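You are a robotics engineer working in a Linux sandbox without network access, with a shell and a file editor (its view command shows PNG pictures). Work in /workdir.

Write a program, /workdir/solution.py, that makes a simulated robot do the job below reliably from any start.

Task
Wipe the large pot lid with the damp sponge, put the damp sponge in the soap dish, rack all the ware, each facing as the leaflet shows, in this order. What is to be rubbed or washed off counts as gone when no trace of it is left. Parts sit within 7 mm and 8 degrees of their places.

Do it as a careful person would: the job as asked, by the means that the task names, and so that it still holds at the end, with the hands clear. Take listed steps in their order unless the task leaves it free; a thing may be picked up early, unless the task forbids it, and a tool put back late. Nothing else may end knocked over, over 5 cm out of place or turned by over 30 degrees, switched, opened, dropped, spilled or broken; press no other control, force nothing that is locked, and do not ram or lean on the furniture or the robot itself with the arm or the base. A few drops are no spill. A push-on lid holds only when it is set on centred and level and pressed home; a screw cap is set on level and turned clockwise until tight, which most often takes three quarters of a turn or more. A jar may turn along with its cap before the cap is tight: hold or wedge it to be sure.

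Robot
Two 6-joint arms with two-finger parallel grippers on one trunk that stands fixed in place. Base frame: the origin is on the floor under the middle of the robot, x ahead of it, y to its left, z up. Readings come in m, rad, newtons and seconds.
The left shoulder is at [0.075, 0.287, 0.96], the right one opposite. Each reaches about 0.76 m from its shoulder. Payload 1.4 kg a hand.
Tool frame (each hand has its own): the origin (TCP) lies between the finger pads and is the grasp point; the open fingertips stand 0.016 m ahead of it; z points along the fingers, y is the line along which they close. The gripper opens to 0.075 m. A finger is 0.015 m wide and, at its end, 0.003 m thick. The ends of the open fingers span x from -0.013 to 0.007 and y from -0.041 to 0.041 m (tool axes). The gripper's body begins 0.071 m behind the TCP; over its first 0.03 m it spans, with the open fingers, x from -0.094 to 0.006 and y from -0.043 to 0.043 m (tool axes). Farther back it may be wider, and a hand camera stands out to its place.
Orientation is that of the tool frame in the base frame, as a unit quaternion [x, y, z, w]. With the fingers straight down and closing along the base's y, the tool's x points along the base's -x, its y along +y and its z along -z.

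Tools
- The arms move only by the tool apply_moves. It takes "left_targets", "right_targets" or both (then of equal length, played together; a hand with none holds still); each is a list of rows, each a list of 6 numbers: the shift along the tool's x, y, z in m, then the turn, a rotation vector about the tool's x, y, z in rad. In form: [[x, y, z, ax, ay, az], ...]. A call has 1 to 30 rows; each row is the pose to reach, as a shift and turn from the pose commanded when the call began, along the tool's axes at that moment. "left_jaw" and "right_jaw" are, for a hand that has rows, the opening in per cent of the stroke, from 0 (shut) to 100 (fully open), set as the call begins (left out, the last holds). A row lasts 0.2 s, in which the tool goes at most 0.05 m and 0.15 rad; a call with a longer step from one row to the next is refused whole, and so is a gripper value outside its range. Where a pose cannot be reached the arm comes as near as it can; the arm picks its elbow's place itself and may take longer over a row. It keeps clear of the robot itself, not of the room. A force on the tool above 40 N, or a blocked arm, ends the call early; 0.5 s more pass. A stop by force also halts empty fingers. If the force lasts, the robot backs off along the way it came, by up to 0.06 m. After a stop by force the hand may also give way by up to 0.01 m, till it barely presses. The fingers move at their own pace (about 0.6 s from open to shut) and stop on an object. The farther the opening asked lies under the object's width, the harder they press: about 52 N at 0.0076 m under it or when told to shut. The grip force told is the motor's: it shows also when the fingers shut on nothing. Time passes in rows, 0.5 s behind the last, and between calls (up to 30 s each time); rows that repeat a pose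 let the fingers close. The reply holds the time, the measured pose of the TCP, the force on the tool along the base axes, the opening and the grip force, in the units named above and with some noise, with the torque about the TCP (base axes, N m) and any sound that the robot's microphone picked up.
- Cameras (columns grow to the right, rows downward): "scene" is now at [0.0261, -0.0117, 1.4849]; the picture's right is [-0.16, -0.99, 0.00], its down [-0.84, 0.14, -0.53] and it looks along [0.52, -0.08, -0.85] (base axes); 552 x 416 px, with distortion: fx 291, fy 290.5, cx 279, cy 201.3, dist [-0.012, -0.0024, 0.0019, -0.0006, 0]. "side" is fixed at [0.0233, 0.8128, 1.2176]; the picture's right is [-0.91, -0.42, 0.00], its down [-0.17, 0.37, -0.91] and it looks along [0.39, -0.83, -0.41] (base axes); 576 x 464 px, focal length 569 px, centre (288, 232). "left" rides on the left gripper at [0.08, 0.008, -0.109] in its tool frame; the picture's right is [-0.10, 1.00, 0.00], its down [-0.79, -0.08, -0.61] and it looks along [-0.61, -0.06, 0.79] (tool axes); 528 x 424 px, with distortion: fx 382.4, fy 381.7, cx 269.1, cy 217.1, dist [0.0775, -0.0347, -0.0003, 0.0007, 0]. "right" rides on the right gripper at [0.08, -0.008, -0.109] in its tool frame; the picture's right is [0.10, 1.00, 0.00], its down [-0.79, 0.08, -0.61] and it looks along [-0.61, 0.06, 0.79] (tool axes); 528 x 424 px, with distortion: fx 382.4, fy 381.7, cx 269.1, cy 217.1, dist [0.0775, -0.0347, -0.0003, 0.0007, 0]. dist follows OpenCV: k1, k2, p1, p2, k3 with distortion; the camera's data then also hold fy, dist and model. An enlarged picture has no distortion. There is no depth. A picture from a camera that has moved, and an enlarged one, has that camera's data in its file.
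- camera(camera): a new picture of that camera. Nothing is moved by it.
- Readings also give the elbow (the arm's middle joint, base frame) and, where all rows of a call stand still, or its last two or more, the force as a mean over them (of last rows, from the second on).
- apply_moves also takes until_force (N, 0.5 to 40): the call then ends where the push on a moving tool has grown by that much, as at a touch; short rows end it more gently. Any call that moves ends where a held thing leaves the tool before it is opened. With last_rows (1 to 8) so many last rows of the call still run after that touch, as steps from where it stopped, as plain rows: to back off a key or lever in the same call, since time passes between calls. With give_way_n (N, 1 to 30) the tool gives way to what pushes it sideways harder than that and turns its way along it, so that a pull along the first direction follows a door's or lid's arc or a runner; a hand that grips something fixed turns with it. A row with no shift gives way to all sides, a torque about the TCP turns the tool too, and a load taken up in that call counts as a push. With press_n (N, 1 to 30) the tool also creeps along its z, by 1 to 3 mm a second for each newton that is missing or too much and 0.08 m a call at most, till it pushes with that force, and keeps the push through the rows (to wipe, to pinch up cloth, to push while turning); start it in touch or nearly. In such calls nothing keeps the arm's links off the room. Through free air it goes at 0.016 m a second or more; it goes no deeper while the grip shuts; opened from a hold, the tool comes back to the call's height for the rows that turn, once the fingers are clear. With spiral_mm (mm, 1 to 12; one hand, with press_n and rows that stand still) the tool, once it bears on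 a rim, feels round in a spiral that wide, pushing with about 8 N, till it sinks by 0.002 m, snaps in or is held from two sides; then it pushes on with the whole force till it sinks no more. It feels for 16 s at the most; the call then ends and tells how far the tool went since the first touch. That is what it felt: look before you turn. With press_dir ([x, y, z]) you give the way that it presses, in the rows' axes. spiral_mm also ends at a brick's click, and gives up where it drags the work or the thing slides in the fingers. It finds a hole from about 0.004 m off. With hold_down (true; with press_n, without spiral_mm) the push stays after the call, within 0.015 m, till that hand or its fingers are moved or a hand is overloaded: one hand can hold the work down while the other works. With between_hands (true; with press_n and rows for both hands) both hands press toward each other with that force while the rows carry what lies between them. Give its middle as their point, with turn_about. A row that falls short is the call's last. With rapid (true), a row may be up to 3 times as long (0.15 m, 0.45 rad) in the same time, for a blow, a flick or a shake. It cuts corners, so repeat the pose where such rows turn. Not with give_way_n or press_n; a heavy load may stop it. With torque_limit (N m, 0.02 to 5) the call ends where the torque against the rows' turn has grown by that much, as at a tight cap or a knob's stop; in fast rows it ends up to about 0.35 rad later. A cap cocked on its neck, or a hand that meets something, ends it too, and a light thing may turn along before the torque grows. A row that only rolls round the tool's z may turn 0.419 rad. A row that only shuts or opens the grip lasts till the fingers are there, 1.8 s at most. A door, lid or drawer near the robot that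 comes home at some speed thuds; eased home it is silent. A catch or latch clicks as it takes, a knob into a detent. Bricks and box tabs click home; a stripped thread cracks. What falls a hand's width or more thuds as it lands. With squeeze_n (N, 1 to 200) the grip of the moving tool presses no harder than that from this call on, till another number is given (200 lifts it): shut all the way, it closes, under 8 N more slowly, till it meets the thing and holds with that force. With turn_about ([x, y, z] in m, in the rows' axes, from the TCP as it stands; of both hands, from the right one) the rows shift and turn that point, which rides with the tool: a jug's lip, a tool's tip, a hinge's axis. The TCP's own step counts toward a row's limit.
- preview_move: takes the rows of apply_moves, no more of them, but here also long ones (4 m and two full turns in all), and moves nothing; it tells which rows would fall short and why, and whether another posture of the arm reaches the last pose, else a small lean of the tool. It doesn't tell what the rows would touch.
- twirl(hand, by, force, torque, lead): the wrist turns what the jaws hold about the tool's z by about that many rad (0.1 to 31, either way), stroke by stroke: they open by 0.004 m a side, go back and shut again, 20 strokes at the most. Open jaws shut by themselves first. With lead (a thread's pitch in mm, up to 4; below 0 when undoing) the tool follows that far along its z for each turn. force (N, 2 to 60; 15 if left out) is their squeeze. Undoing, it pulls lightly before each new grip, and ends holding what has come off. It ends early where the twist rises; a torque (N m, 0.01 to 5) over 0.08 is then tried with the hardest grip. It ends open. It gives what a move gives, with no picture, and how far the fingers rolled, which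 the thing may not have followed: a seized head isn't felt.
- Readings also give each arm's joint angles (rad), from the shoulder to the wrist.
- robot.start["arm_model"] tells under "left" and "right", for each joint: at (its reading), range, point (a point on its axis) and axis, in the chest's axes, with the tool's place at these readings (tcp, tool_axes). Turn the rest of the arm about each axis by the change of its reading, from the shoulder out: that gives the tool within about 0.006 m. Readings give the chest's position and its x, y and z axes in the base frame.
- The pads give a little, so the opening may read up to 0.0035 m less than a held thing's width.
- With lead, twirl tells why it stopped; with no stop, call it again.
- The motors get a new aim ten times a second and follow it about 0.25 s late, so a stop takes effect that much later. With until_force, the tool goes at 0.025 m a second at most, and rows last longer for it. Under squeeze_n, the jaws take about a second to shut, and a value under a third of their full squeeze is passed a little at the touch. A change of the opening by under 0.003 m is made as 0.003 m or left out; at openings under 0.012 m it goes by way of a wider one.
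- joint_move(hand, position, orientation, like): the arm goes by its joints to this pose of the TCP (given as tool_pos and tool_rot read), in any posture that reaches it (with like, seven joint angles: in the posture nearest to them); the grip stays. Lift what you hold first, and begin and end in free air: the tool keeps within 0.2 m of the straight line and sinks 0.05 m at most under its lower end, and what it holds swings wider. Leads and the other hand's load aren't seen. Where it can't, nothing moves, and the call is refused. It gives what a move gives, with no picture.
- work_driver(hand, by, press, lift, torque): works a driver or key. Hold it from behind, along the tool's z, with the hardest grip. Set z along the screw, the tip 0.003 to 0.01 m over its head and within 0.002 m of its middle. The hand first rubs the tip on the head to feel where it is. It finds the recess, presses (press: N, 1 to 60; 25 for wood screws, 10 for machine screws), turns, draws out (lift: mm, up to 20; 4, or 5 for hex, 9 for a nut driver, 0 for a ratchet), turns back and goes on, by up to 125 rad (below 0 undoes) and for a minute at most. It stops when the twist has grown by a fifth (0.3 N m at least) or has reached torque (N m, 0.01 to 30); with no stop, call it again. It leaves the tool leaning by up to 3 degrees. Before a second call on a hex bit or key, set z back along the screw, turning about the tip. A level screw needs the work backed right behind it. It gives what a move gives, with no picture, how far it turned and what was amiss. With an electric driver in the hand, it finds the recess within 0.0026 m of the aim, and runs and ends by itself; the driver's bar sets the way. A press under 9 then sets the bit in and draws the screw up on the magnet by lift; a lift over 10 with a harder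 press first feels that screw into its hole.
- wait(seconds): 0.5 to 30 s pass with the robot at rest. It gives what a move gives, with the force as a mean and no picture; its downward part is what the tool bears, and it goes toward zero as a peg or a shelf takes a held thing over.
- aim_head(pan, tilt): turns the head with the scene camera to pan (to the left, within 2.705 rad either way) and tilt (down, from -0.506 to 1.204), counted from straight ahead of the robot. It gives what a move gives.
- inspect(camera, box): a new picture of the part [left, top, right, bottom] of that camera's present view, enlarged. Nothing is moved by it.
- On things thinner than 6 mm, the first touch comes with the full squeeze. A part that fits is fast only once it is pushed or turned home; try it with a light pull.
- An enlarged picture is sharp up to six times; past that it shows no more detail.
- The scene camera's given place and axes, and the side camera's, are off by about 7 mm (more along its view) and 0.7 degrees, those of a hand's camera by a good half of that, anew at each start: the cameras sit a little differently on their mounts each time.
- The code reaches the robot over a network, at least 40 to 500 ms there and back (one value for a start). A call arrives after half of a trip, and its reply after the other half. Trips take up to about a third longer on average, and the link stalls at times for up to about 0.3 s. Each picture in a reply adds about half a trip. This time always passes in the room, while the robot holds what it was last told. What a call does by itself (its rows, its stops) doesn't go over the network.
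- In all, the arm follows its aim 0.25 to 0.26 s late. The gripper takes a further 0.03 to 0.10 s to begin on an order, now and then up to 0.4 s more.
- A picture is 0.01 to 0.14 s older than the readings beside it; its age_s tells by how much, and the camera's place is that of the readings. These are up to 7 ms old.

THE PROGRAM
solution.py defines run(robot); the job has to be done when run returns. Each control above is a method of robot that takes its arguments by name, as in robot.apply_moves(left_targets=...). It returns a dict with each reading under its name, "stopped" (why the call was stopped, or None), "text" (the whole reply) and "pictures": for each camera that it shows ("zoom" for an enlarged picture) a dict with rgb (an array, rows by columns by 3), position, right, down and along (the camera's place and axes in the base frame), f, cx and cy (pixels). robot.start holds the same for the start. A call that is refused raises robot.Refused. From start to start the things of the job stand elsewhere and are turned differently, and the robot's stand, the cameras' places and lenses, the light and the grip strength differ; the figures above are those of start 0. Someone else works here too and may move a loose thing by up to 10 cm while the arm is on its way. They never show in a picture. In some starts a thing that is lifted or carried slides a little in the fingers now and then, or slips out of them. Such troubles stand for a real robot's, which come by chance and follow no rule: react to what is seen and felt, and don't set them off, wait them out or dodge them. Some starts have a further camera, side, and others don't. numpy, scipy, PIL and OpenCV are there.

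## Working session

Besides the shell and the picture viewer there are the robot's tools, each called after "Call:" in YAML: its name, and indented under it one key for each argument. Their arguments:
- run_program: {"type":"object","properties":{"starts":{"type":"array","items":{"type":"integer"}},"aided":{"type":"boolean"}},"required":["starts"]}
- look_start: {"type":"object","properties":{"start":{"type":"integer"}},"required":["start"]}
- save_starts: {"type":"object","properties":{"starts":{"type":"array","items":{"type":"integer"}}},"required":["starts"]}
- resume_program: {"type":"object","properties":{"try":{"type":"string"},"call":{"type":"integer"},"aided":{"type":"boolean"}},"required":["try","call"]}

Start 0 reads:
t: 0.0
left_tool_pos: [0.2602, 0.0882, 0.9961]
left_tool_rot: [0.004, 1.0, 0.001, 0.004]
left_wrist_force: [-0.7, -0.3, -0.7]
left_wrist_torque: [0.0, 0.02, 0.02]
left_opening: 0.0751
left_grip_force: 0.0
left_joint angles: [0.719, 0.192, 0.0, 1.548, 1.395, 1.578, 0.71]
left_elbow: [0.1131, 0.254, 1.2189]
right_tool_pos: [0.2451, -0.483, 0.9717]
right_tool_rot: [0.005, 1.0, -0.002, -0.003]
right_wrist_force: [0.2, -0.3, -0.2]
right_wrist_torque: [0.03, -0.01, -0.02]
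right_opening: 0.0751
right_grip_force: 0.0
right_joint angles: [-0.672, 0.084, 0.0, 1.773, 1.288, 1.576, -0.661]
right_elbow: [0.0929, -0.3261, 1.2232]
chest position: [-0.0001, -0.0001, 0.9599]
chest axes: [[1.0, 0.0, 0.0], [0.0, 1.0, 0.0], [0.0, 0.0, 1.0]]
head pan, tilt: [-0.161, 1.014]
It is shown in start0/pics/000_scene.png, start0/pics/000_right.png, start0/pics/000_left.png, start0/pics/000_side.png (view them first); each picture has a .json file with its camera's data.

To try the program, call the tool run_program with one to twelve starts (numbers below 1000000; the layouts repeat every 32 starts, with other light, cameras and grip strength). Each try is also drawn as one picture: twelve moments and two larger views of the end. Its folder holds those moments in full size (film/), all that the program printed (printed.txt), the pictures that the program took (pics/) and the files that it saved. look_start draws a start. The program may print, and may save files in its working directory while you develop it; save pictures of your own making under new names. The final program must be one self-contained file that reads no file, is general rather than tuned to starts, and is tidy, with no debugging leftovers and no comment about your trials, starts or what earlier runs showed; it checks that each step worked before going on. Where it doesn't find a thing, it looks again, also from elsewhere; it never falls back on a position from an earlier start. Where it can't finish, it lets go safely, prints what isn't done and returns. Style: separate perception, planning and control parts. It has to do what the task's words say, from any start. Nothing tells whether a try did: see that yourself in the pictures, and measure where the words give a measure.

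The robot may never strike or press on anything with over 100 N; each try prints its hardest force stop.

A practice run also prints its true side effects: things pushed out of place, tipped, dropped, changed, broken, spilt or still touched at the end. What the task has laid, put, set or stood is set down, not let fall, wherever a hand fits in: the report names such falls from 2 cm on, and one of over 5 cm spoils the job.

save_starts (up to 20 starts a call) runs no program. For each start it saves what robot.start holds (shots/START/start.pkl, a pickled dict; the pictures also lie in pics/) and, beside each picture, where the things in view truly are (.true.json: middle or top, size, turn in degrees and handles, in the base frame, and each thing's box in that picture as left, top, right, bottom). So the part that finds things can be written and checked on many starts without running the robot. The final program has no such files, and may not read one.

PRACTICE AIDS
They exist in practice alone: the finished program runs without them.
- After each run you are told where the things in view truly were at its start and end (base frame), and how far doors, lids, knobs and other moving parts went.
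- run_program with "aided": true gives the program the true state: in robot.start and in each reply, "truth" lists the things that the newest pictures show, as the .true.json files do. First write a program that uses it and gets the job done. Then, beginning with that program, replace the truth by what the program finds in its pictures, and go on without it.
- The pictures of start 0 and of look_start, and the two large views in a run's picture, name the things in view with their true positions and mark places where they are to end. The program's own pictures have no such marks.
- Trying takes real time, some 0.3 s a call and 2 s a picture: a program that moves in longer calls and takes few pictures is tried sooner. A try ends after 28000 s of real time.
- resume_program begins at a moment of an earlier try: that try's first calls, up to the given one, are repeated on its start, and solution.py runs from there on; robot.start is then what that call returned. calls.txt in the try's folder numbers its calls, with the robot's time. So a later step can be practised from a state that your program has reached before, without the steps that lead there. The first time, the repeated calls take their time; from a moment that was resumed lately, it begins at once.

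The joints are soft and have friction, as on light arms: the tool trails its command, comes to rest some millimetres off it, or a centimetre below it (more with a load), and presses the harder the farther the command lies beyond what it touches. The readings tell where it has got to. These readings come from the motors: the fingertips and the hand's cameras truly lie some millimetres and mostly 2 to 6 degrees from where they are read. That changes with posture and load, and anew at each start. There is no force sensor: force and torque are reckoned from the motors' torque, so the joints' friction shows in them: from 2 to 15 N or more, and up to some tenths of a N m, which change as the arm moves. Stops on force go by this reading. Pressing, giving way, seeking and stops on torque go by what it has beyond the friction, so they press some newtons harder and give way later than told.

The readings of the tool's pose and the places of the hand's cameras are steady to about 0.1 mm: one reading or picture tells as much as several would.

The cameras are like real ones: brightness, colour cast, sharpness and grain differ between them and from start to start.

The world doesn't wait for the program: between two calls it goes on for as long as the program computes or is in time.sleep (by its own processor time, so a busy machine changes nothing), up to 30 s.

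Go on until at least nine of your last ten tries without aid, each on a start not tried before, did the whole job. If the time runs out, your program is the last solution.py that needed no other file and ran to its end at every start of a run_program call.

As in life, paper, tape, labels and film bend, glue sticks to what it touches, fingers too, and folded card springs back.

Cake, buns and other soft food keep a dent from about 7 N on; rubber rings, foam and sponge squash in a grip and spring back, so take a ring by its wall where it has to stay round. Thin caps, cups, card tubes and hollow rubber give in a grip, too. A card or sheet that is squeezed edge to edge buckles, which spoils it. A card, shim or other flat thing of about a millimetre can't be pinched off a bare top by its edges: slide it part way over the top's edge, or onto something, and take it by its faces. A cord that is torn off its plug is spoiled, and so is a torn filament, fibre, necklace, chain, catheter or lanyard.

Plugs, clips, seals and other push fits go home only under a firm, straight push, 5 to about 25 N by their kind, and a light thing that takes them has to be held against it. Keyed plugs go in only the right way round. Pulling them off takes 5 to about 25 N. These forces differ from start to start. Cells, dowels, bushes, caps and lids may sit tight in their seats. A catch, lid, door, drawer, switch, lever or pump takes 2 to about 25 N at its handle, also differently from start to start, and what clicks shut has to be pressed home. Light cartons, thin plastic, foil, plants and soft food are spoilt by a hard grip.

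```bash
cd /workdir; ls -laR . | head -60; for f in start0/pics/*.json; do echo $f; cat $f; echo; done; nproc; free -g; python3 -V; python3 -c "import cv2, scipy, numpy; print(cv2.__version__, scipy.__version__, numpy.__version__)"; pip list 2>/dev/null
```

```text
.:
total 16
drwxr-xr-x  4 agent agent 4096 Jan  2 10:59 .
drwxr-xr-x 22 root  root  4096 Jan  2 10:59 ..
drwxr-xr-x  2 agent agent 4096 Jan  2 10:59 pics
drwxr-xr-x  3 agent agent 4096 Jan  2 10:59 start0

./pics:
total 8
drwxr-xr-x 2 agent agent 4096 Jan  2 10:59 .
drwxr-xr-x 4 agent agent 4096 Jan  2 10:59 ..

./start0:
total 12
drwxr-xr-x 3 agent agent 4096 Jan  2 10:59 .
drwxr-xr-x 4 agent agent 4096 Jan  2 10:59 ..
drwxr-xr-x 2 agent agent 4096 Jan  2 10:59 pics

./start0/pics:
total 1232
drwxr-xr-x 2 agent agent   4096 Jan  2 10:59 .
drwxr-xr-x 3 agent agent   4096 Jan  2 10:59 ..
-rw-r--r-- 1 agent agent    277 Jan  1  1970 000_left.json
-rw-r--r-- 1 agent agent 265203 Jan  1  1970 000_left.png
-rw-r--r-- 1 agent agent    279 Jan  1  1970 000_right.json
-rw-r--r-- 1 agent agent 245069 Jan  1  1970 000_right.png
-rw-r--r-- 1 agent agent    278 Jan  1  1970 000_scene.json
-rw-r--r-- 1 agent agent 292030 Jan  1  1970 000_scene.png
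-rw-r--r-- 1 agent agent    198 Jan  1  1970 000_side.json
-rw-r--r-- 1 agent agent 429587 Jan  1  1970 000_side.png
start0/pics/000_left.json
{"position": [0.1792, 0.0973, 1.1056], "right": [0.1056, 0.9944, 0.0023], "down": [0.7804, -0.0844, 0.6195], "along": [0.6162, -0.0637, -0.785], "f": 382.4, "cx": 269.1, "cy": 217.1, "fy": 381.7, "dist": [0.0775, -0.0347, -0.0003, 0.0007, 0], "model": "radial", "age_s": 0.028}
start0/pics/000_right.json
{"position": [0.1649, -0.4891, 1.0823], "right": [-0.0876, 0.9961, -0.0021], "down": [0.7907, 0.0708, 0.6081], "along": [0.6059, 0.0516, -0.7939], "f": 382.4, "cx": 269.1, "cy": 217.1, "fy": 381.7, "dist": [0.0775, -0.0347, -0.0003, 0.0007, 0], "model": "radial", "age_s": 0.021}
start0/pics/000_scene.json
{"position": [0.0261, -0.0117, 1.4849], "right": [-0.1599, -0.9871, 0.0], "down": [-0.8381, 0.1358, -0.5283], "along": [0.5215, -0.0845, -0.849], "f": 291.0, "cx": 279.0, "cy": 201.3, "fy": 290.5, "dist": [-0.012, -0.0024, 0.0019, -0.0006, 0], "model": "radial", "age_s": 0.031}
start0/pics/000_side.json
{"position": [0.0233, 0.8128, 1.2176], "right": [-0.9057, -0.4238, 0.0], "down": [-0.172, 0.3676, -0.9139], "along": [0.3874, -0.8278, -0.4059], "f": 569.1, "cx": 288.0, "cy": 232.0, "age_s": 0.038}
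2
               total        used        free      shared  buff/cache   available
Mem:               3           0           3           0           0           3
Swap:              0           0           0
Python 3.13.15
4.12.0 1.16.1 2.3.5
```

View /workdir/start0/pics/000_scene.png

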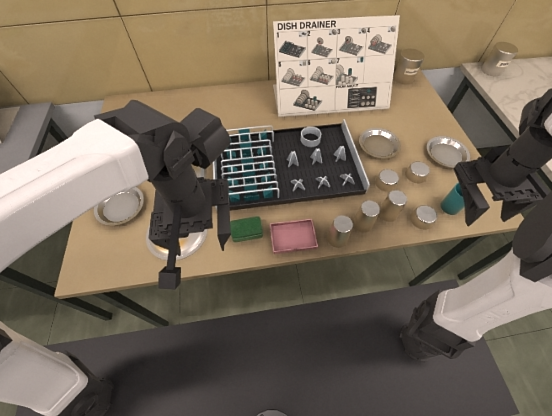

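View /workdir/start0/pics/000_right.png

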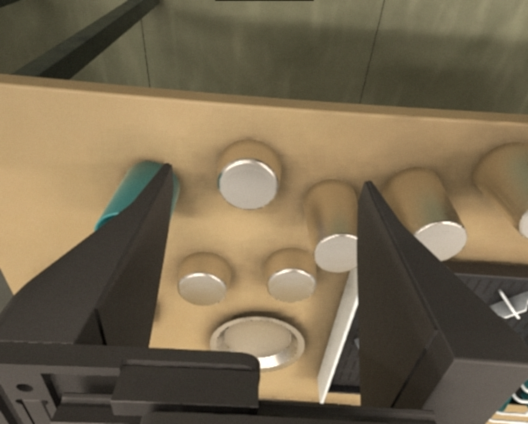

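View /workdir/start0/pics/000_left.png

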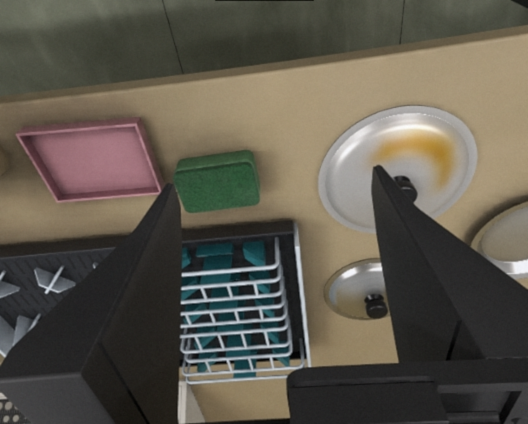

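View /workdir/start0/pics/000_side.png

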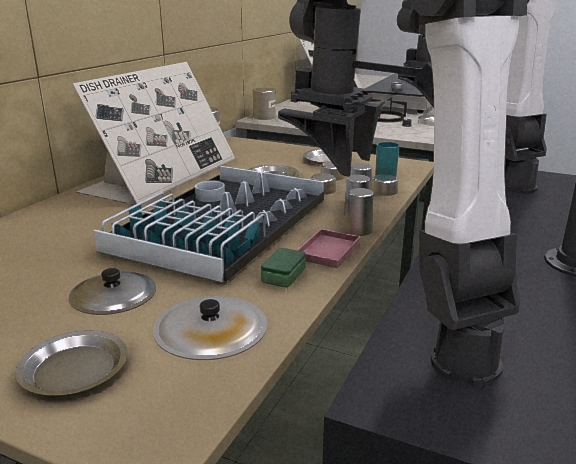

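Call:
look_start:
  start: 0

```text
t: 0.0
left_tool_pos: [0.2602, 0.0882, 0.9961]
left_tool_rot: [0.004, 1.0, 0.001, 0.004]
left_wrist_force: [-0.7, -0.3, -0.7]
left_wrist_torque: [0.0, 0.02, 0.02]
left_opening: 0.0751
left_grip_force: 0.0
left_joint angles: [0.719, 0.192, 0.0, 1.548, 1.395, 1.578, 0.71]
left_elbow: [0.1131, 0.254, 1.2189]
right_tool_pos: [0.2451, -0.483, 0.9717]
right_tool_rot: [0.005, 1.0, -0.002, -0.003]
right_wrist_force: [0.2, -0.3, -0.2]
right_wrist_torque: [0.03, -0.01, -0.02]
right_opening: 0.0751
right_grip_force: 0.0
right_joint angles: [-0.672, 0.084, 0.0, 1.773, 1.288, 1.576, -0.661]
right_elbow: [0.0929, -0.3261, 1.2232]
chest position: [-0.0001, -0.0001, 0.9599]
chest axes: [[1.0, 0.0, 0.0], [0.0, 1.0, 0.0], [0.0, 0.0, 1.0]]
head pan, tilt: [-0.161, 1.014]
pictures: runs/001_start0/pics/000_scene.png, runs/001_start0/pics/000_right.png, runs/001_start0/pics/000_left.png, runs/001_start0/pics/000_side.png
```

Call:
save_starts:
  starts: [0,1,2,3,4,5,6,7,8,9,10,11,12,13,14,15,16,17,18,19]

```text
shots/0: start.pkl, 
shots/1: start.pkl, 
shots/2: start.pkl, 
shots/3: start.pkl, 
shots/4: start.pkl, 
shots/5: start.pkl, 
shots/6: start.pkl, 
shots/7: start.pkl, 
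shots/8: start.pkl, 
shots/9: start.pkl, 
shots/10: start.pkl, 
shots/11: start.pkl, 
shots/12: start.pkl, 
shots/13: start.pkl, 
shots/14: start.pkl, 
shots/15: start.pkl, 
shots/16: start.pkl, 
shots/17: start.pkl, 
shots/18: start.pkl, 
shots/19: start.pkl, 
```

Call:
save_starts:
  starts: [20,21,22,23,24,25,26,27,28,29,30,31]

```text
shots/20: start.pkl, 
shots/21: start.pkl, 
shots/22: start.pkl, 
shots/23: start.pkl, 
shots/24: start.pkl, 
shots/25: start.pkl, 
shots/26: start.pkl, 
shots/27: start.pkl, 
shots/28: start.pkl, 
shots/29: start.pkl, 
shots/30: start.pkl, 
shots/31: start.pkl, 
```

```bash
cd /workdir; ls -R shots/0 runs; cat shots/0/pics/*scene*.true.json; python3 -c "
import pickle
d=pickle.load(open('shots/0/start.pkl','rb'))
for k,v in d.items():
    if k=='pictures':
        for c,p in v.items(): print(c,{a:(b if a!='rgb' else b.shape) for a,b in p.items()})
    else: print(k,':',v)
"
```

```text
runs:
001_start0

runs/001_start0:
pics

runs/001_start0/pics:
000_left.json
000_left.png
000_right.json
000_right.png
000_scene.json
000_scene.png
000_side.json
000_side.png

shots/0:
pics
start.pkl

shots/0/pics:
000_left.json
000_left.png
000_right.json
000_right.png
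000_scene.json
000_scene.png
000_side.json
000_side.png
stopped : None
text : t: 0.0
left_tool_pos: [0.2602, 0.0882, 0.9961]
left_tool_rot: [0.004, 1.0, 0.001, 0.004]
left_wrist_force: [-0.7, -0.3, -0.7]
left_wrist_torque: [0.0, 0.02, 0.02]
left_opening: 0.0751
left_grip_force: 0.0
left_joint angles: [0.719, 0.192, 0.0, 1.548, 1.395, 1.578, 0.71]
left_elbow: [0.1131, 0.254, 1.2189]
right_tool_pos: [0.2451, -0.483, 0.9717]
right_tool_rot: [0.005, 1.0, -0.002, -0.003]
right_wrist_force: [0.2, -0.3, -0.2]
right_wrist_torque: [0.03, -0.01, -0.02]
right_opening: 0.0751
right_grip_force: 0.0
right_joint angles: [-0.672, 0.084, 0.0, 1.773, 1.288, 1.576, -0.661]
right_elbow: [0.0929, -0.3261, 1.2232]
chest position: [-0.0001, -0.0001, 0.9599]
chest axes: [[1.0, 0.0, 0.0], [0.0, 1.0, 0.0], [0.0, 0.0, 1.0]]
head pan, tilt: [-0.161, 1.014]
t : 0.0
left_tool_pos : [0.2602, 0.0882, 0.9961]
left_tool_rot : [0.004, 1.0, 0.001, 0.004]
left_wrist_force : [-0.7, -0.3, -0.7]
left_wrist_torque : [0.0, 0.02, 0.02]
left_opening : 0.0751
left_grip_force : 0.0
left_joint angles : [0.719, 0.192, 0.0, 1.548, 1.395, 1.578, 0.71]
left_elbow : [0.1131, 0.254, 1.2189]
right_tool_pos : [0.2451, -0.483, 0.9717]
right_tool_rot : [0.005, 1.0, -0.002, -0.003]
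right_wrist_force : [0.2, -0.3, -0.2]
right_wrist_torque : [0.03, -0.01, -0.02]
right_opening : 0.0751
right_grip_force : 0.0
right_joint angles : [-0.672, 0.084, 0.0, 1.773, 1.288, 1.576, -0.661]
right_elbow : [0.0929, -0.3261, 1.2232]
chest position : [-0.0001, -0.0001, 0.9599]
chest axes : [[1.0, 0.0, 0.0], [0.0, 1.0, 0.0], [0.0, 0.0, 1.0]]
head pan, tilt : [-0.161, 1.014]
scene {'position': array([ 0.0261, -0.0117,  1.4849]), 'right': array([-0.1599, -0.9871,  0.    ]), 'down': array([-0.8381,  0.1358, -0.5283]), 'along': array([ 0.5215, -0.0845, -0.849 ]), 'f': 291.0, 'cx': 279.0, 'cy': 201.3, 'fy': 290.5, 'dist': array([-0.012 , -0.0024,  0.0019, -0.0006,  0.    ]), 'model': 'radial', 'age_s': 0.031, 'rgb': (416, 552, 3)}
right {'position': array([ 0.1649, -0.4891,  1.0823]), 'right': array([-0.0876,  0.9961, -0.0021]), 'down': array([0.7907, 0.0708, 0.6081]), 'along': array([ 0.6059,  0.0516, -0.7939]), 'f': 382.4, 'cx': 269.1, 'cy': 217.1, 'fy': 381.7, 'dist': array([ 0.0775, -0.0347, -0.0003,  0.0007,  0.    ]), 'model': 'radial', 'age_s': 0.021, 'rgb': (424, 528, 3)}
left {'position': array([0.1792, 0.0973, 1.1056]), 'right': array([0.1056, 0.9944, 0.0023]), 'down': array([ 0.7804, -0.0844,  0.6195]), 'along': array([ 0.6162, -0.0637, -0.785 ]), 'f': 382.4, 'cx': 269.1, 'cy': 217.1, 'fy': 381.7, 'dist': array([ 0.0775, -0.0347, -0.0003,  0.0007,  0.    ]), 'model': 'radial', 'age_s': 0.028, 'rgb': (424, 528, 3)}
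side {'position': array([0.0233, 0.8128, 1.2176]), 'right': array([-0.9057, -0.4238,  0.    ]), 'down': array([-0.172 ,  0.3676, -0.9139]), 'along': array([ 0.3874, -0.8278, -0.4059]), 'f': 569.1, 'cx': 288.0, 'cy': 232.0, 'age_s': 0.038, 'rgb': (464, 576, 3)}
arm_model : {'left': {'at': [0.71873, 0.19234, 0.0, 1.54881, 1.39452, 1.57725, 0.71017], 'range': [[-2.58309, 3.01942], [-1.53589, 2.05949], [0.0, 0.0], [0.03491, 3.05433], [-1.53589, 1.53589], [0.03491, 3.10669], [-2.05949, 2.05949]], 'point': [[0.06, 0.3, -0.0409], [0.075, 0.2868, 0.0], [0.075, 0.2868, 0.0], [0.113, 0.2536, 0.2591], [0.3024, 0.0879, 0.2767], [0.3325, 0.0616, 0.203], [0.3031, 0.0877, 0.1674]], 'axis': [[0.0, 0.0, -1.0], [0.6584, 0.7527, 0.0], [0.0, 0.0, 0.0], [0.6584, 0.7527, 0.0], [0.6584, 0.7527, 0.0], [0.7527, -0.6584, 0.0059], [-0.0088, -0.001, 1.0]], 'slides': [False, False, False, False, False, False, False], 'tcp': [0.2602, 0.0882, 0.036], 'tool_axes': [[-0.9999, 0.0084, -0.0088], [0.0084, 1.0, 0.0011], [0.0088, 0.001, -1.0]]}, 'right': {'at': [-0.67248, 0.08343, 0.0, 1.77256, 1.28805, 1.57638, -0.66183], 'range': [[-2.58309, 3.01942], [-1.53589, 2.05949], [0.0, 0.0], [0.03491, 3.05433], [-1.53589, 1.53589], [0.03491, 3.10669], [-2.05949, 2.05949]], 'point': [[0.06, -0.3, -0.0409], [0.0757, -0.3124, 0.0], [0.0757, -0.3124, 0.0], [0.0929, -0.3261, 0.2631], [0.29, -0.4831, 0.2518], [0.3207, -0.5076, 0.1777], [0.2897, -0.4831, 0.1425]], 'axis': [[0.0, 0.0, 1.0], [0.6229, 0.7823, 0.0], [0.0, 0.0, 0.0], [0.6229, 0.7823, 0.0], [0.6229, 0.7823, 0.0], [-0.7823, 0.6229, 0.0023], [-0.0053, -0.0029, -1.0]], 'slides': [False, False, False, False, False, False, False], 'tcp': [0.245, -0.483, 0.0117], 'tool_axes': [[-0.9999, 0.0107, 0.0053], [0.0107, 0.9999, -0.003], [-0.0053, -0.0029, -1.0]]}}cat: 'shots/0/pics/*scene*.true.json':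 No such file or directory
```

View /workdir/runs/001_start0/pics/000_scene.png

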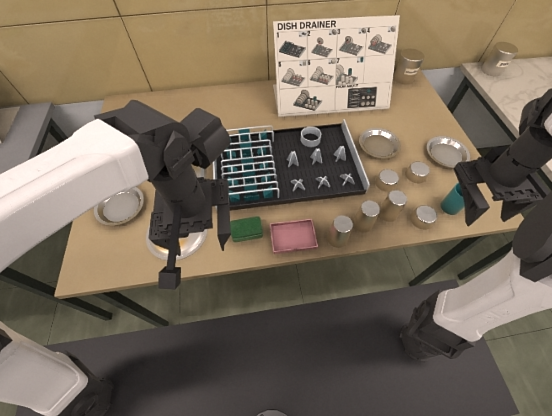

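```bash
cd /workdir; find . -name "*true*" | head; ls shots/*/pics | grep side.png | wc -l; python3 -c "
import cv2, numpy as np
for b in range(4):
    ims=[]
    for s in range(b*8,b*8+8):
        im=cv2.imread(f'shots/{s}/pics/000_scene.png'); print(s,im.shape)
        im=cv2.resize(im,(552,416)); cv2.putText(im,str(s),(10,30),0,1,(0,0,255),2); ims.append(im)
    ims.append(np.zeros_like(ims[0]))
    cv2.imwrite(f'pics/m{b}.png',np.vstack([np.hstack(ims[i*3:i*3+3]) for i in range(3)]))
"
```

```text
32
0 (416, 552, 3)
1 (416, 552, 3)
2 (416, 552, 3)
3 (416, 552, 3)
4 (416, 552, 3)
5 (416, 552, 3)
6 (416, 552, 3)
7 (416, 552, 3)
8 (416, 552, 3)
9 (416, 552, 3)
10 (416, 552, 3)
11 (416, 552, 3)
12 (416, 552, 3)
13 (416, 552, 3)
14 (416, 552, 3)
15 (416, 552, 3)
16 (416, 552, 3)
17 (416, 552, 3)
18 (416, 552, 3)
19 (416, 552, 3)
20 (416, 552, 3)
21 (416, 552, 3)
22 (416, 552, 3)
23 (416, 552, 3)
24 (416, 552, 3)
25 (416, 552, 3)
26 (416, 552, 3)
27 (416, 552, 3)
28 (416, 552, 3)
29 (416, 552, 3)
30 (416, 552, 3)
31 (416, 552, 3)
```

View /workdir/pics/m0.png

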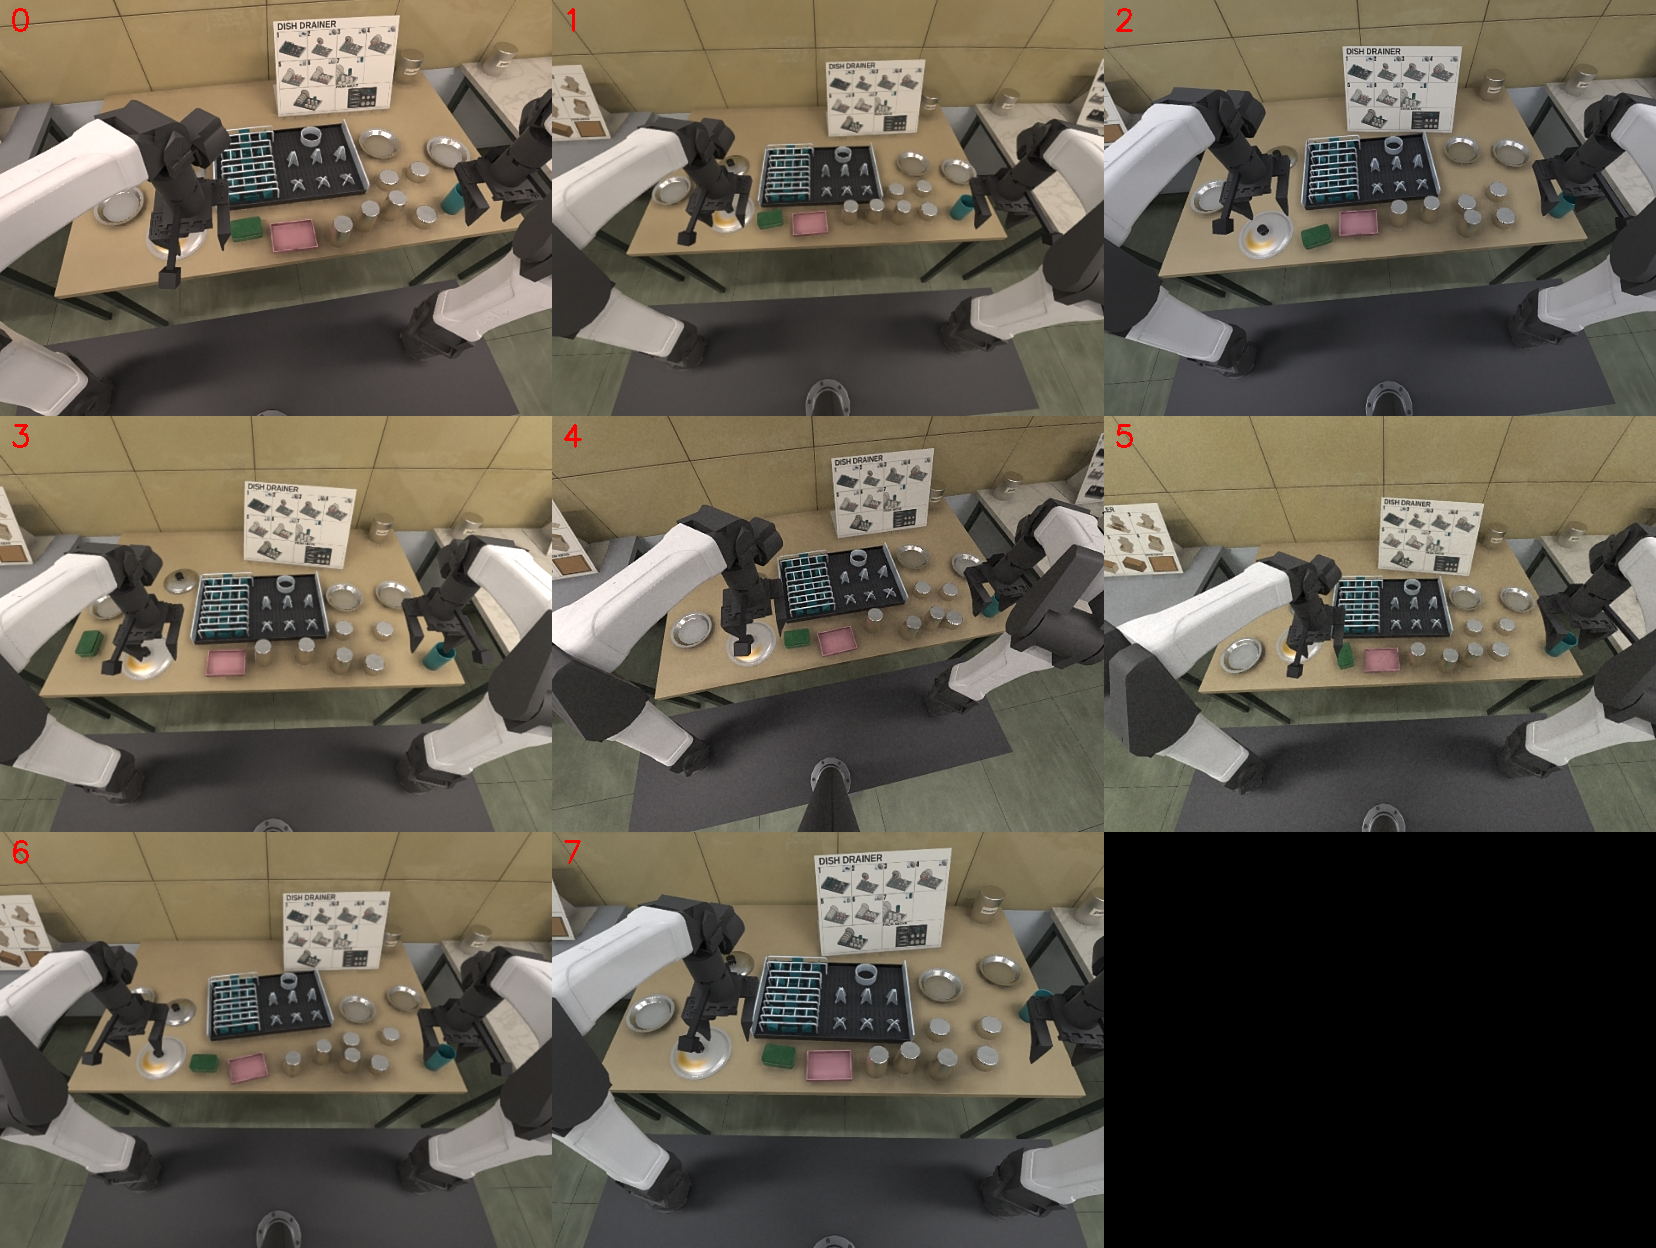

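View /workdir/pics/m1.png

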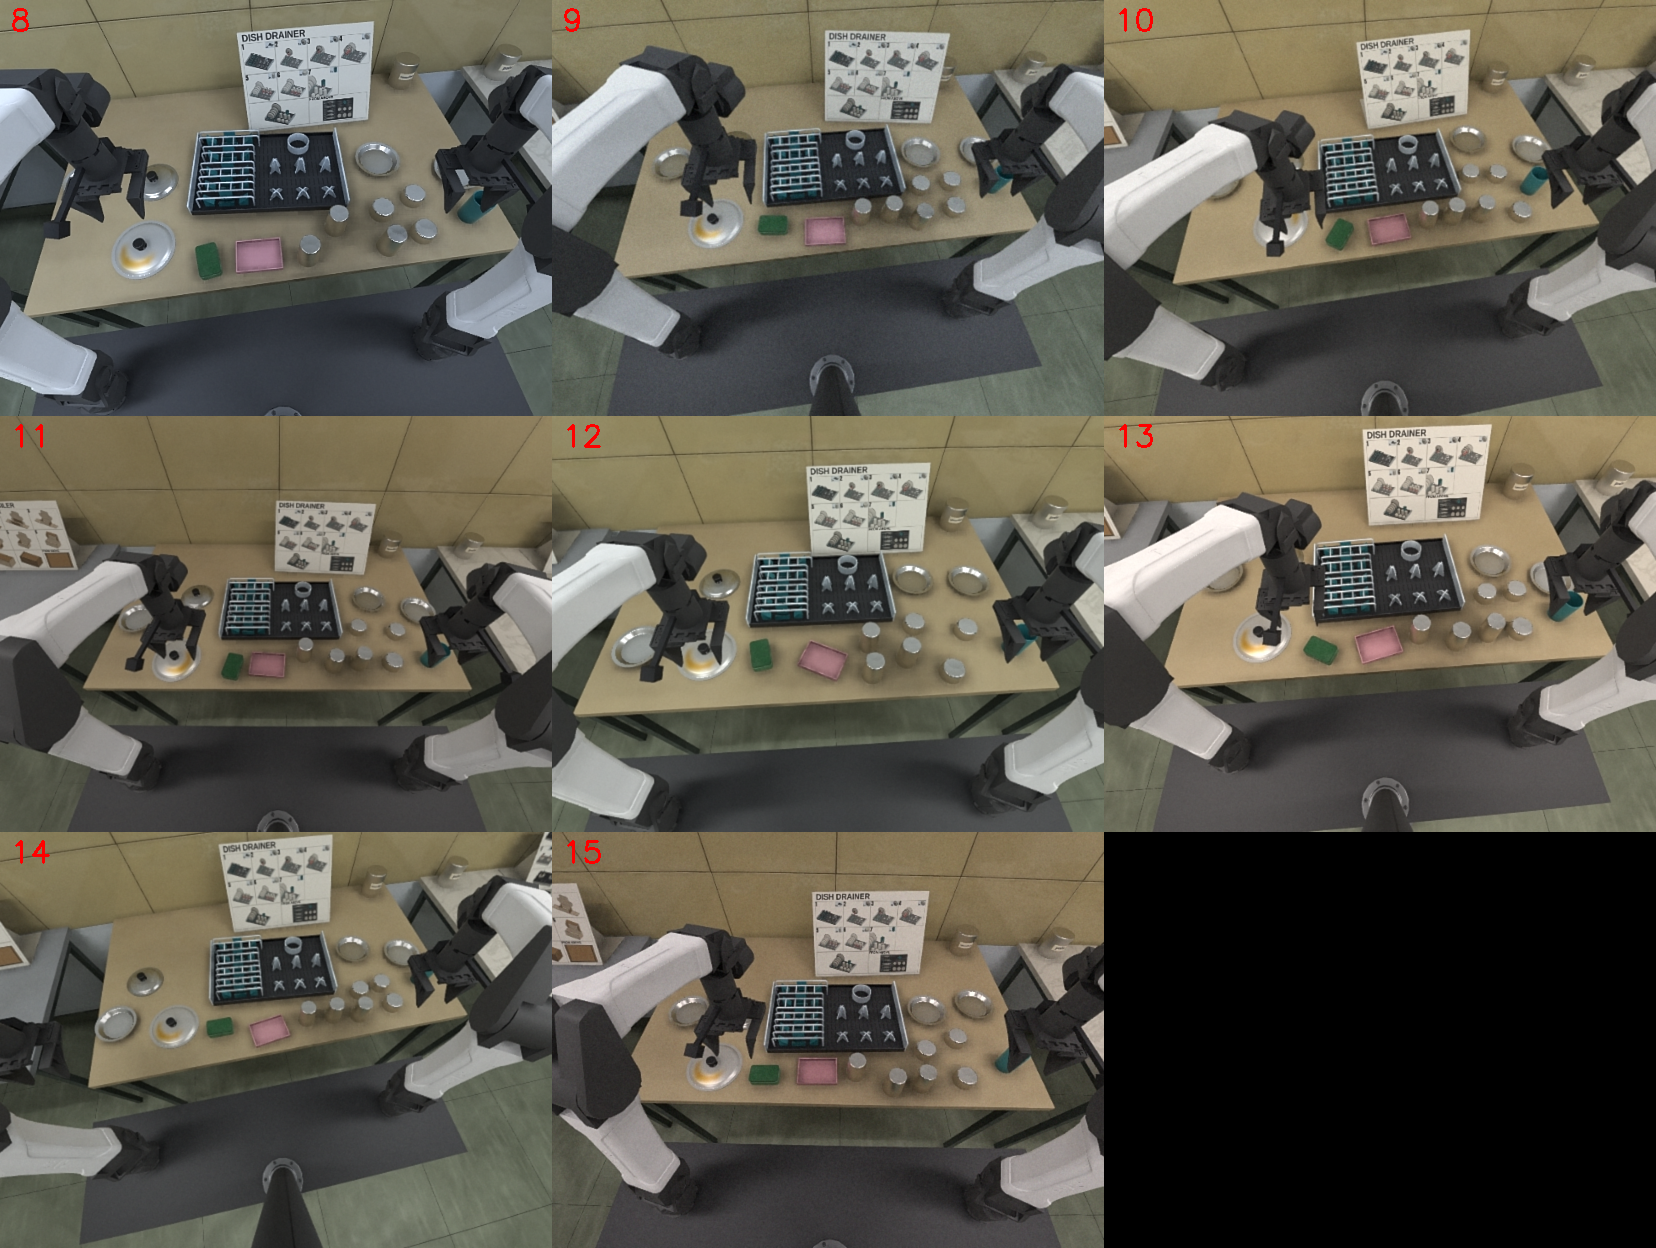

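View /workdir/pics/m2.png

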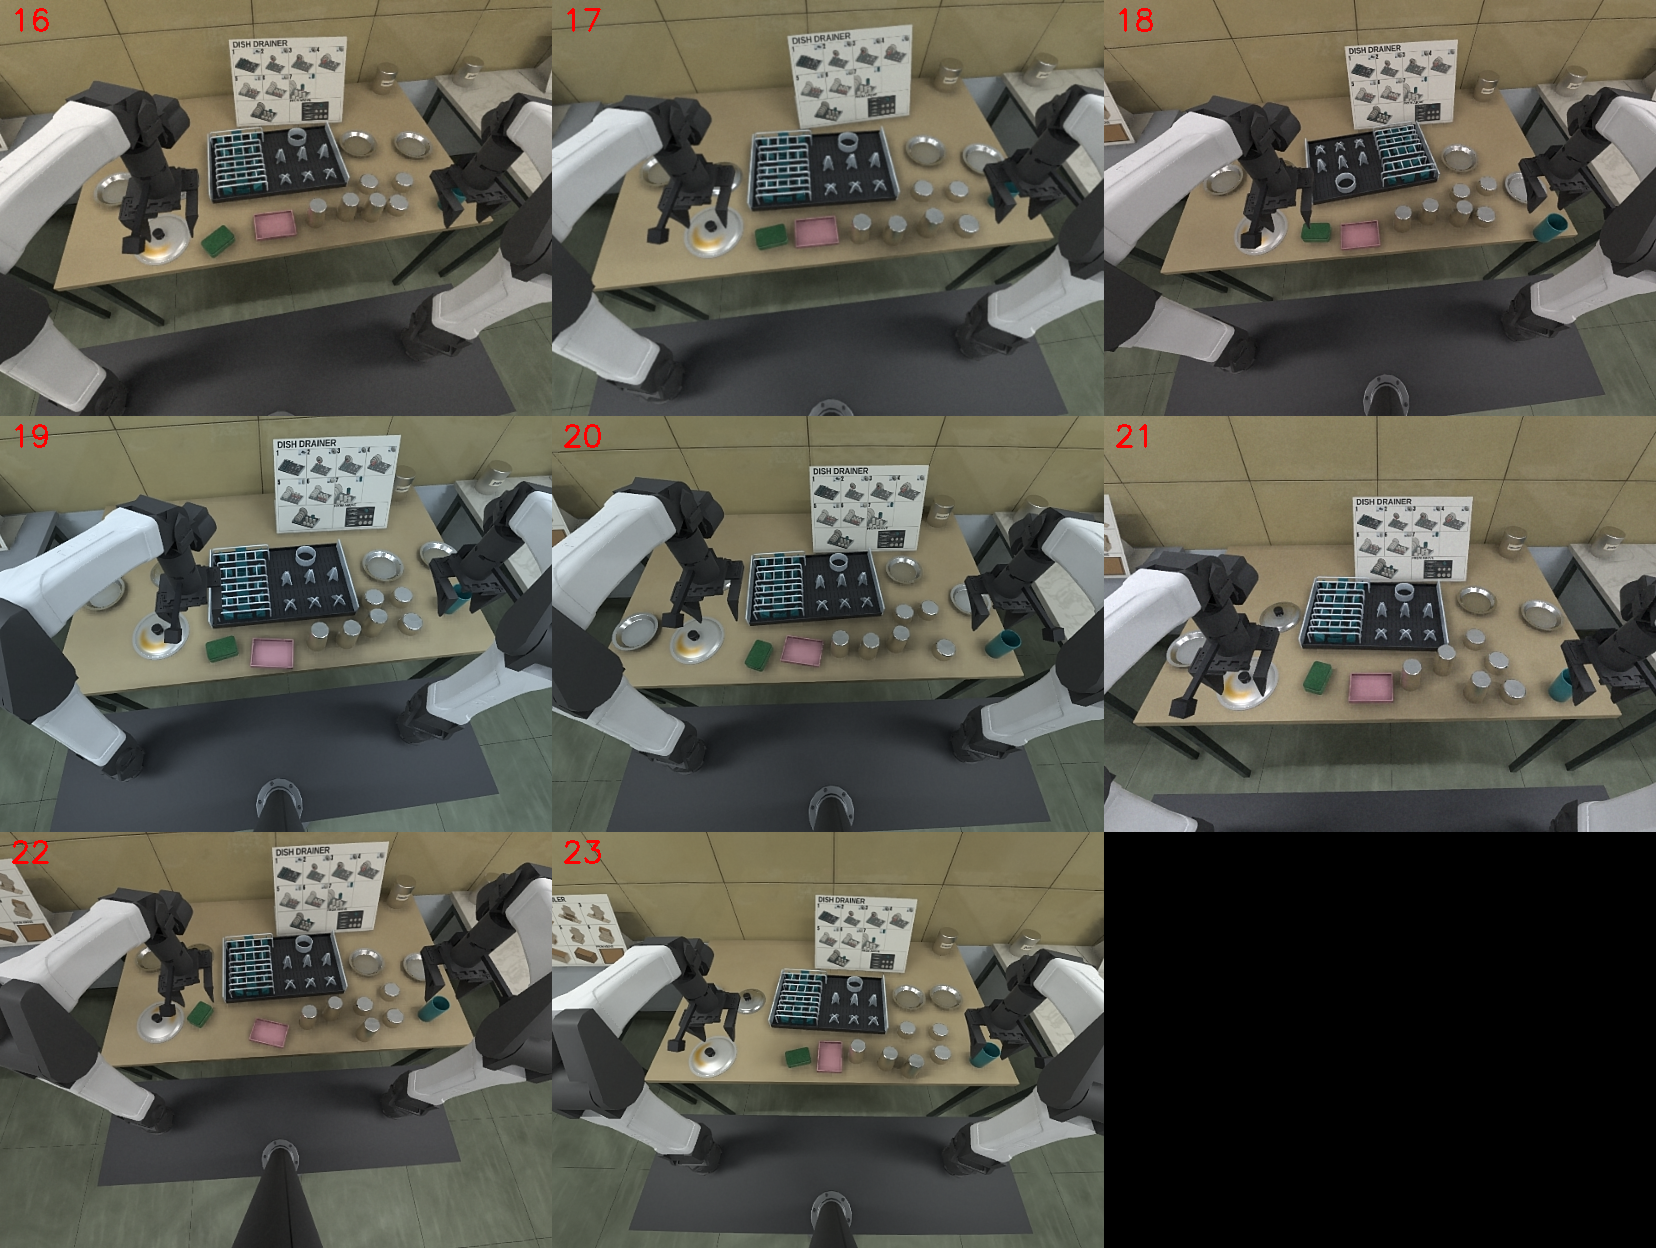

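View /workdir/pics/m3.png

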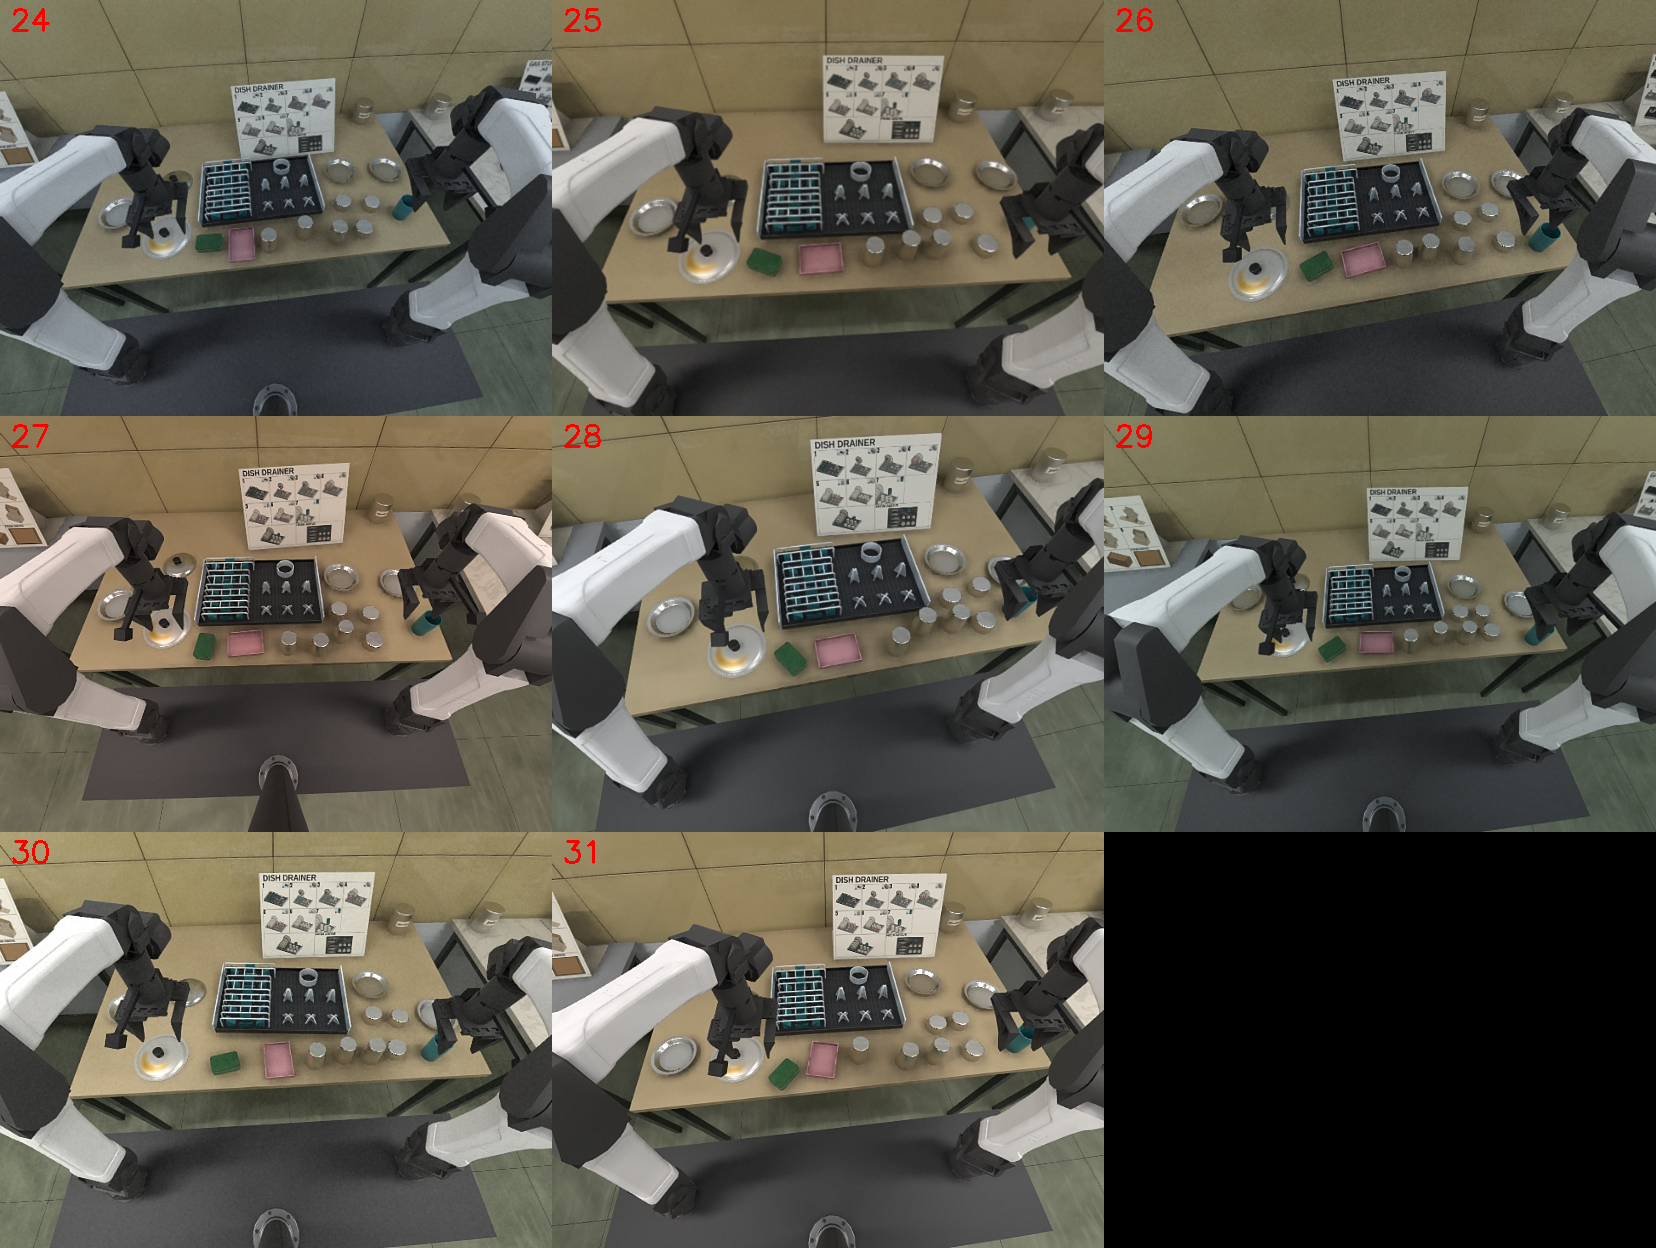

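```bash
cd /workdir; cat > solution.py <<'EOF'
import pickle
def run(robot):
    print(robot.start.keys())
    print(robot.start.get('truth'))
    print(dir(robot))
    for box in ([270,10,404,118],[272,25,340,62],[332,25,400,62],[272,55,340,92],[325,55,393,92],[280,82,335,118],[335,80,390,116],[205,110,375,215]):
        r=robot.inspect(camera='scene',box=box)
        print(r['text'])
    r=robot.inspect(camera='side',box=[70,55,240,205])
    r=robot.inspect(camera='side',box=[90,160,330,290])
    print(r.get('truth'))
EOF
```

```text
(no output)
```

Call:
run_program:
  starts: [0]
  aided: true

```text
start 0: the program ran to its end; ended at 2 s after 10 calls; force stops 0; side effects: none; picture: runs/004_start0/film.png
truly, at the start (base frame, m): 
truly, at the end (base frame, m): 
dict_keys(['stopped', 'text', 't', 'left_tool_pos', 'left_tool_rot', 'left_wrist_force', 'left_wrist_torque', 'left_opening', 'left_grip_force', 'left_joint angles', 'left_elbow', 'right_tool_pos', 'right_tool_rot', 'right_wrist_force', 'right_wrist_torque', 'right_opening', 'right_grip_force', 'right_joint angles', 'right_elbow', 'chest position', 'chest axes', 'head pan, tilt', 'truth', 'pictures', 'arm_model'])
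[]
['Refused', '__class__', '__copy__', '__deepcopy__', '__delattr__', '__dict__', '__dir__', '__doc__', '__eq__', '__firstlineno__', '__format__', '__ge__', '__getattr__', '__getattribute__', '__getstate__', '__gt__', '__hash__', '__init__', '__init_subclass__', '__le__', '__lt__', '__module__', '__ne__', '__new__', '__reduce__', '__reduce_ex__', '__repr__', '__setattr__', '__sizeof__', '__static_attributes__', '__str__', '__subclasshook__', '__weakref__', '_answer', '_n', 'start']
3.77 times; it has an f, cx and cy of its own
8.05 times; it has an f, cx and cy of its own
8.00 times; it has an f, cx and cy of its own
8.07 times; it has an f, cx and cy of its own
8.03 times; it has an f, cx and cy of its own
9.98 times; it has an f, cx and cy of its own
9.93 times; it has an f, cx and cy of its own
3.23 times; it has an f, cx and cy of its own
[]
```

```bash
cd /workdir; ls -R runs/004_start0; cat runs/004_start0/calls.txt; cat runs/004_start0/pics/001*.json
```

```text
runs/004_start0:
calls.txt
film
film.png
pics
printed.txt
solution.py

runs/004_start0/film:
00_0s.png
01_0s.png
02_0s.png
03_0s.png
04_0s.png
05_0s.png
06_2s.png
07_2s.png
08_2s.png
09_2s.png
10_2s.png
11_2s.png

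runs/004_start0/pics:
000_left.json
000_left.png
000_right.json
000_right.png
000_scene.json
000_scene.png
000_side.json
000_side.png
001_zoom.json
001_zoom.png
002_zoom.json
002_zoom.png
003_zoom.json
003_zoom.png
004_zoom.json
004_zoom.png
005_zoom.json
005_zoom.png
006_zoom.json
006_zoom.png
007_zoom.json
007_zoom.png
008_zoom.json
008_zoom.png
009_zoom.json
009_zoom.png
010_zoom.json
010_zoom.png
1 0.1 s inspect
2 0.3 s inspect
3 0.6 s inspect
4 0.8 s inspect
5 1.0 s inspect
6 1.2 s inspect
7 1.5 s inspect
8 1.7 s inspect
9 1.9 s inspect
10 2.1 s inspect
{"position": [0.0261, -0.0117, 1.4849], "right": [-0.1599, -0.9871, 0.0], "down": [-0.8381, 0.1358, -0.5283], "along": [0.5215, -0.0845, -0.849], "f": 1098.1, "cx": 54.1, "cy": 733.0, "age_s": 0.021}
```

View /workdir/runs/004_start0/pics/001_zoom.png

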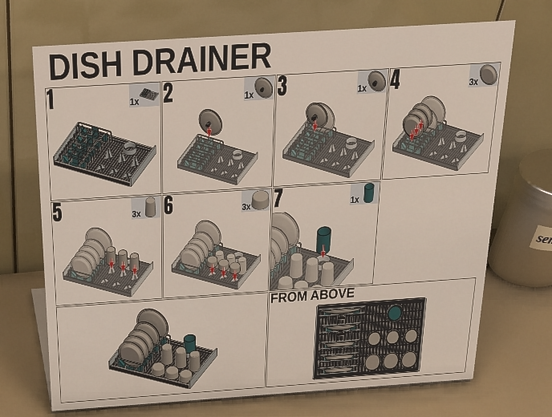

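```bash
cd /workdir; python3 -c "
import cv2, numpy as np
ims=[cv2.imread(f'runs/004_start0/pics/00{i}_zoom.png') for i in range(2,8)]
print([i.shape for i in ims])
cv2.imwrite('pics/l.png',cv2.resize(np.vstack([np.hstack(ims[i*2:i*2+2]) for i in range(3)]),None,fx=1.4,fy=1.4,interpolation=cv2.INTER_CUBIC))
"
```

```text
[(417, 552, 3), (417, 552, 3), (417, 552, 3), (417, 552, 3), (417, 552, 3), (417, 552, 3)]
```

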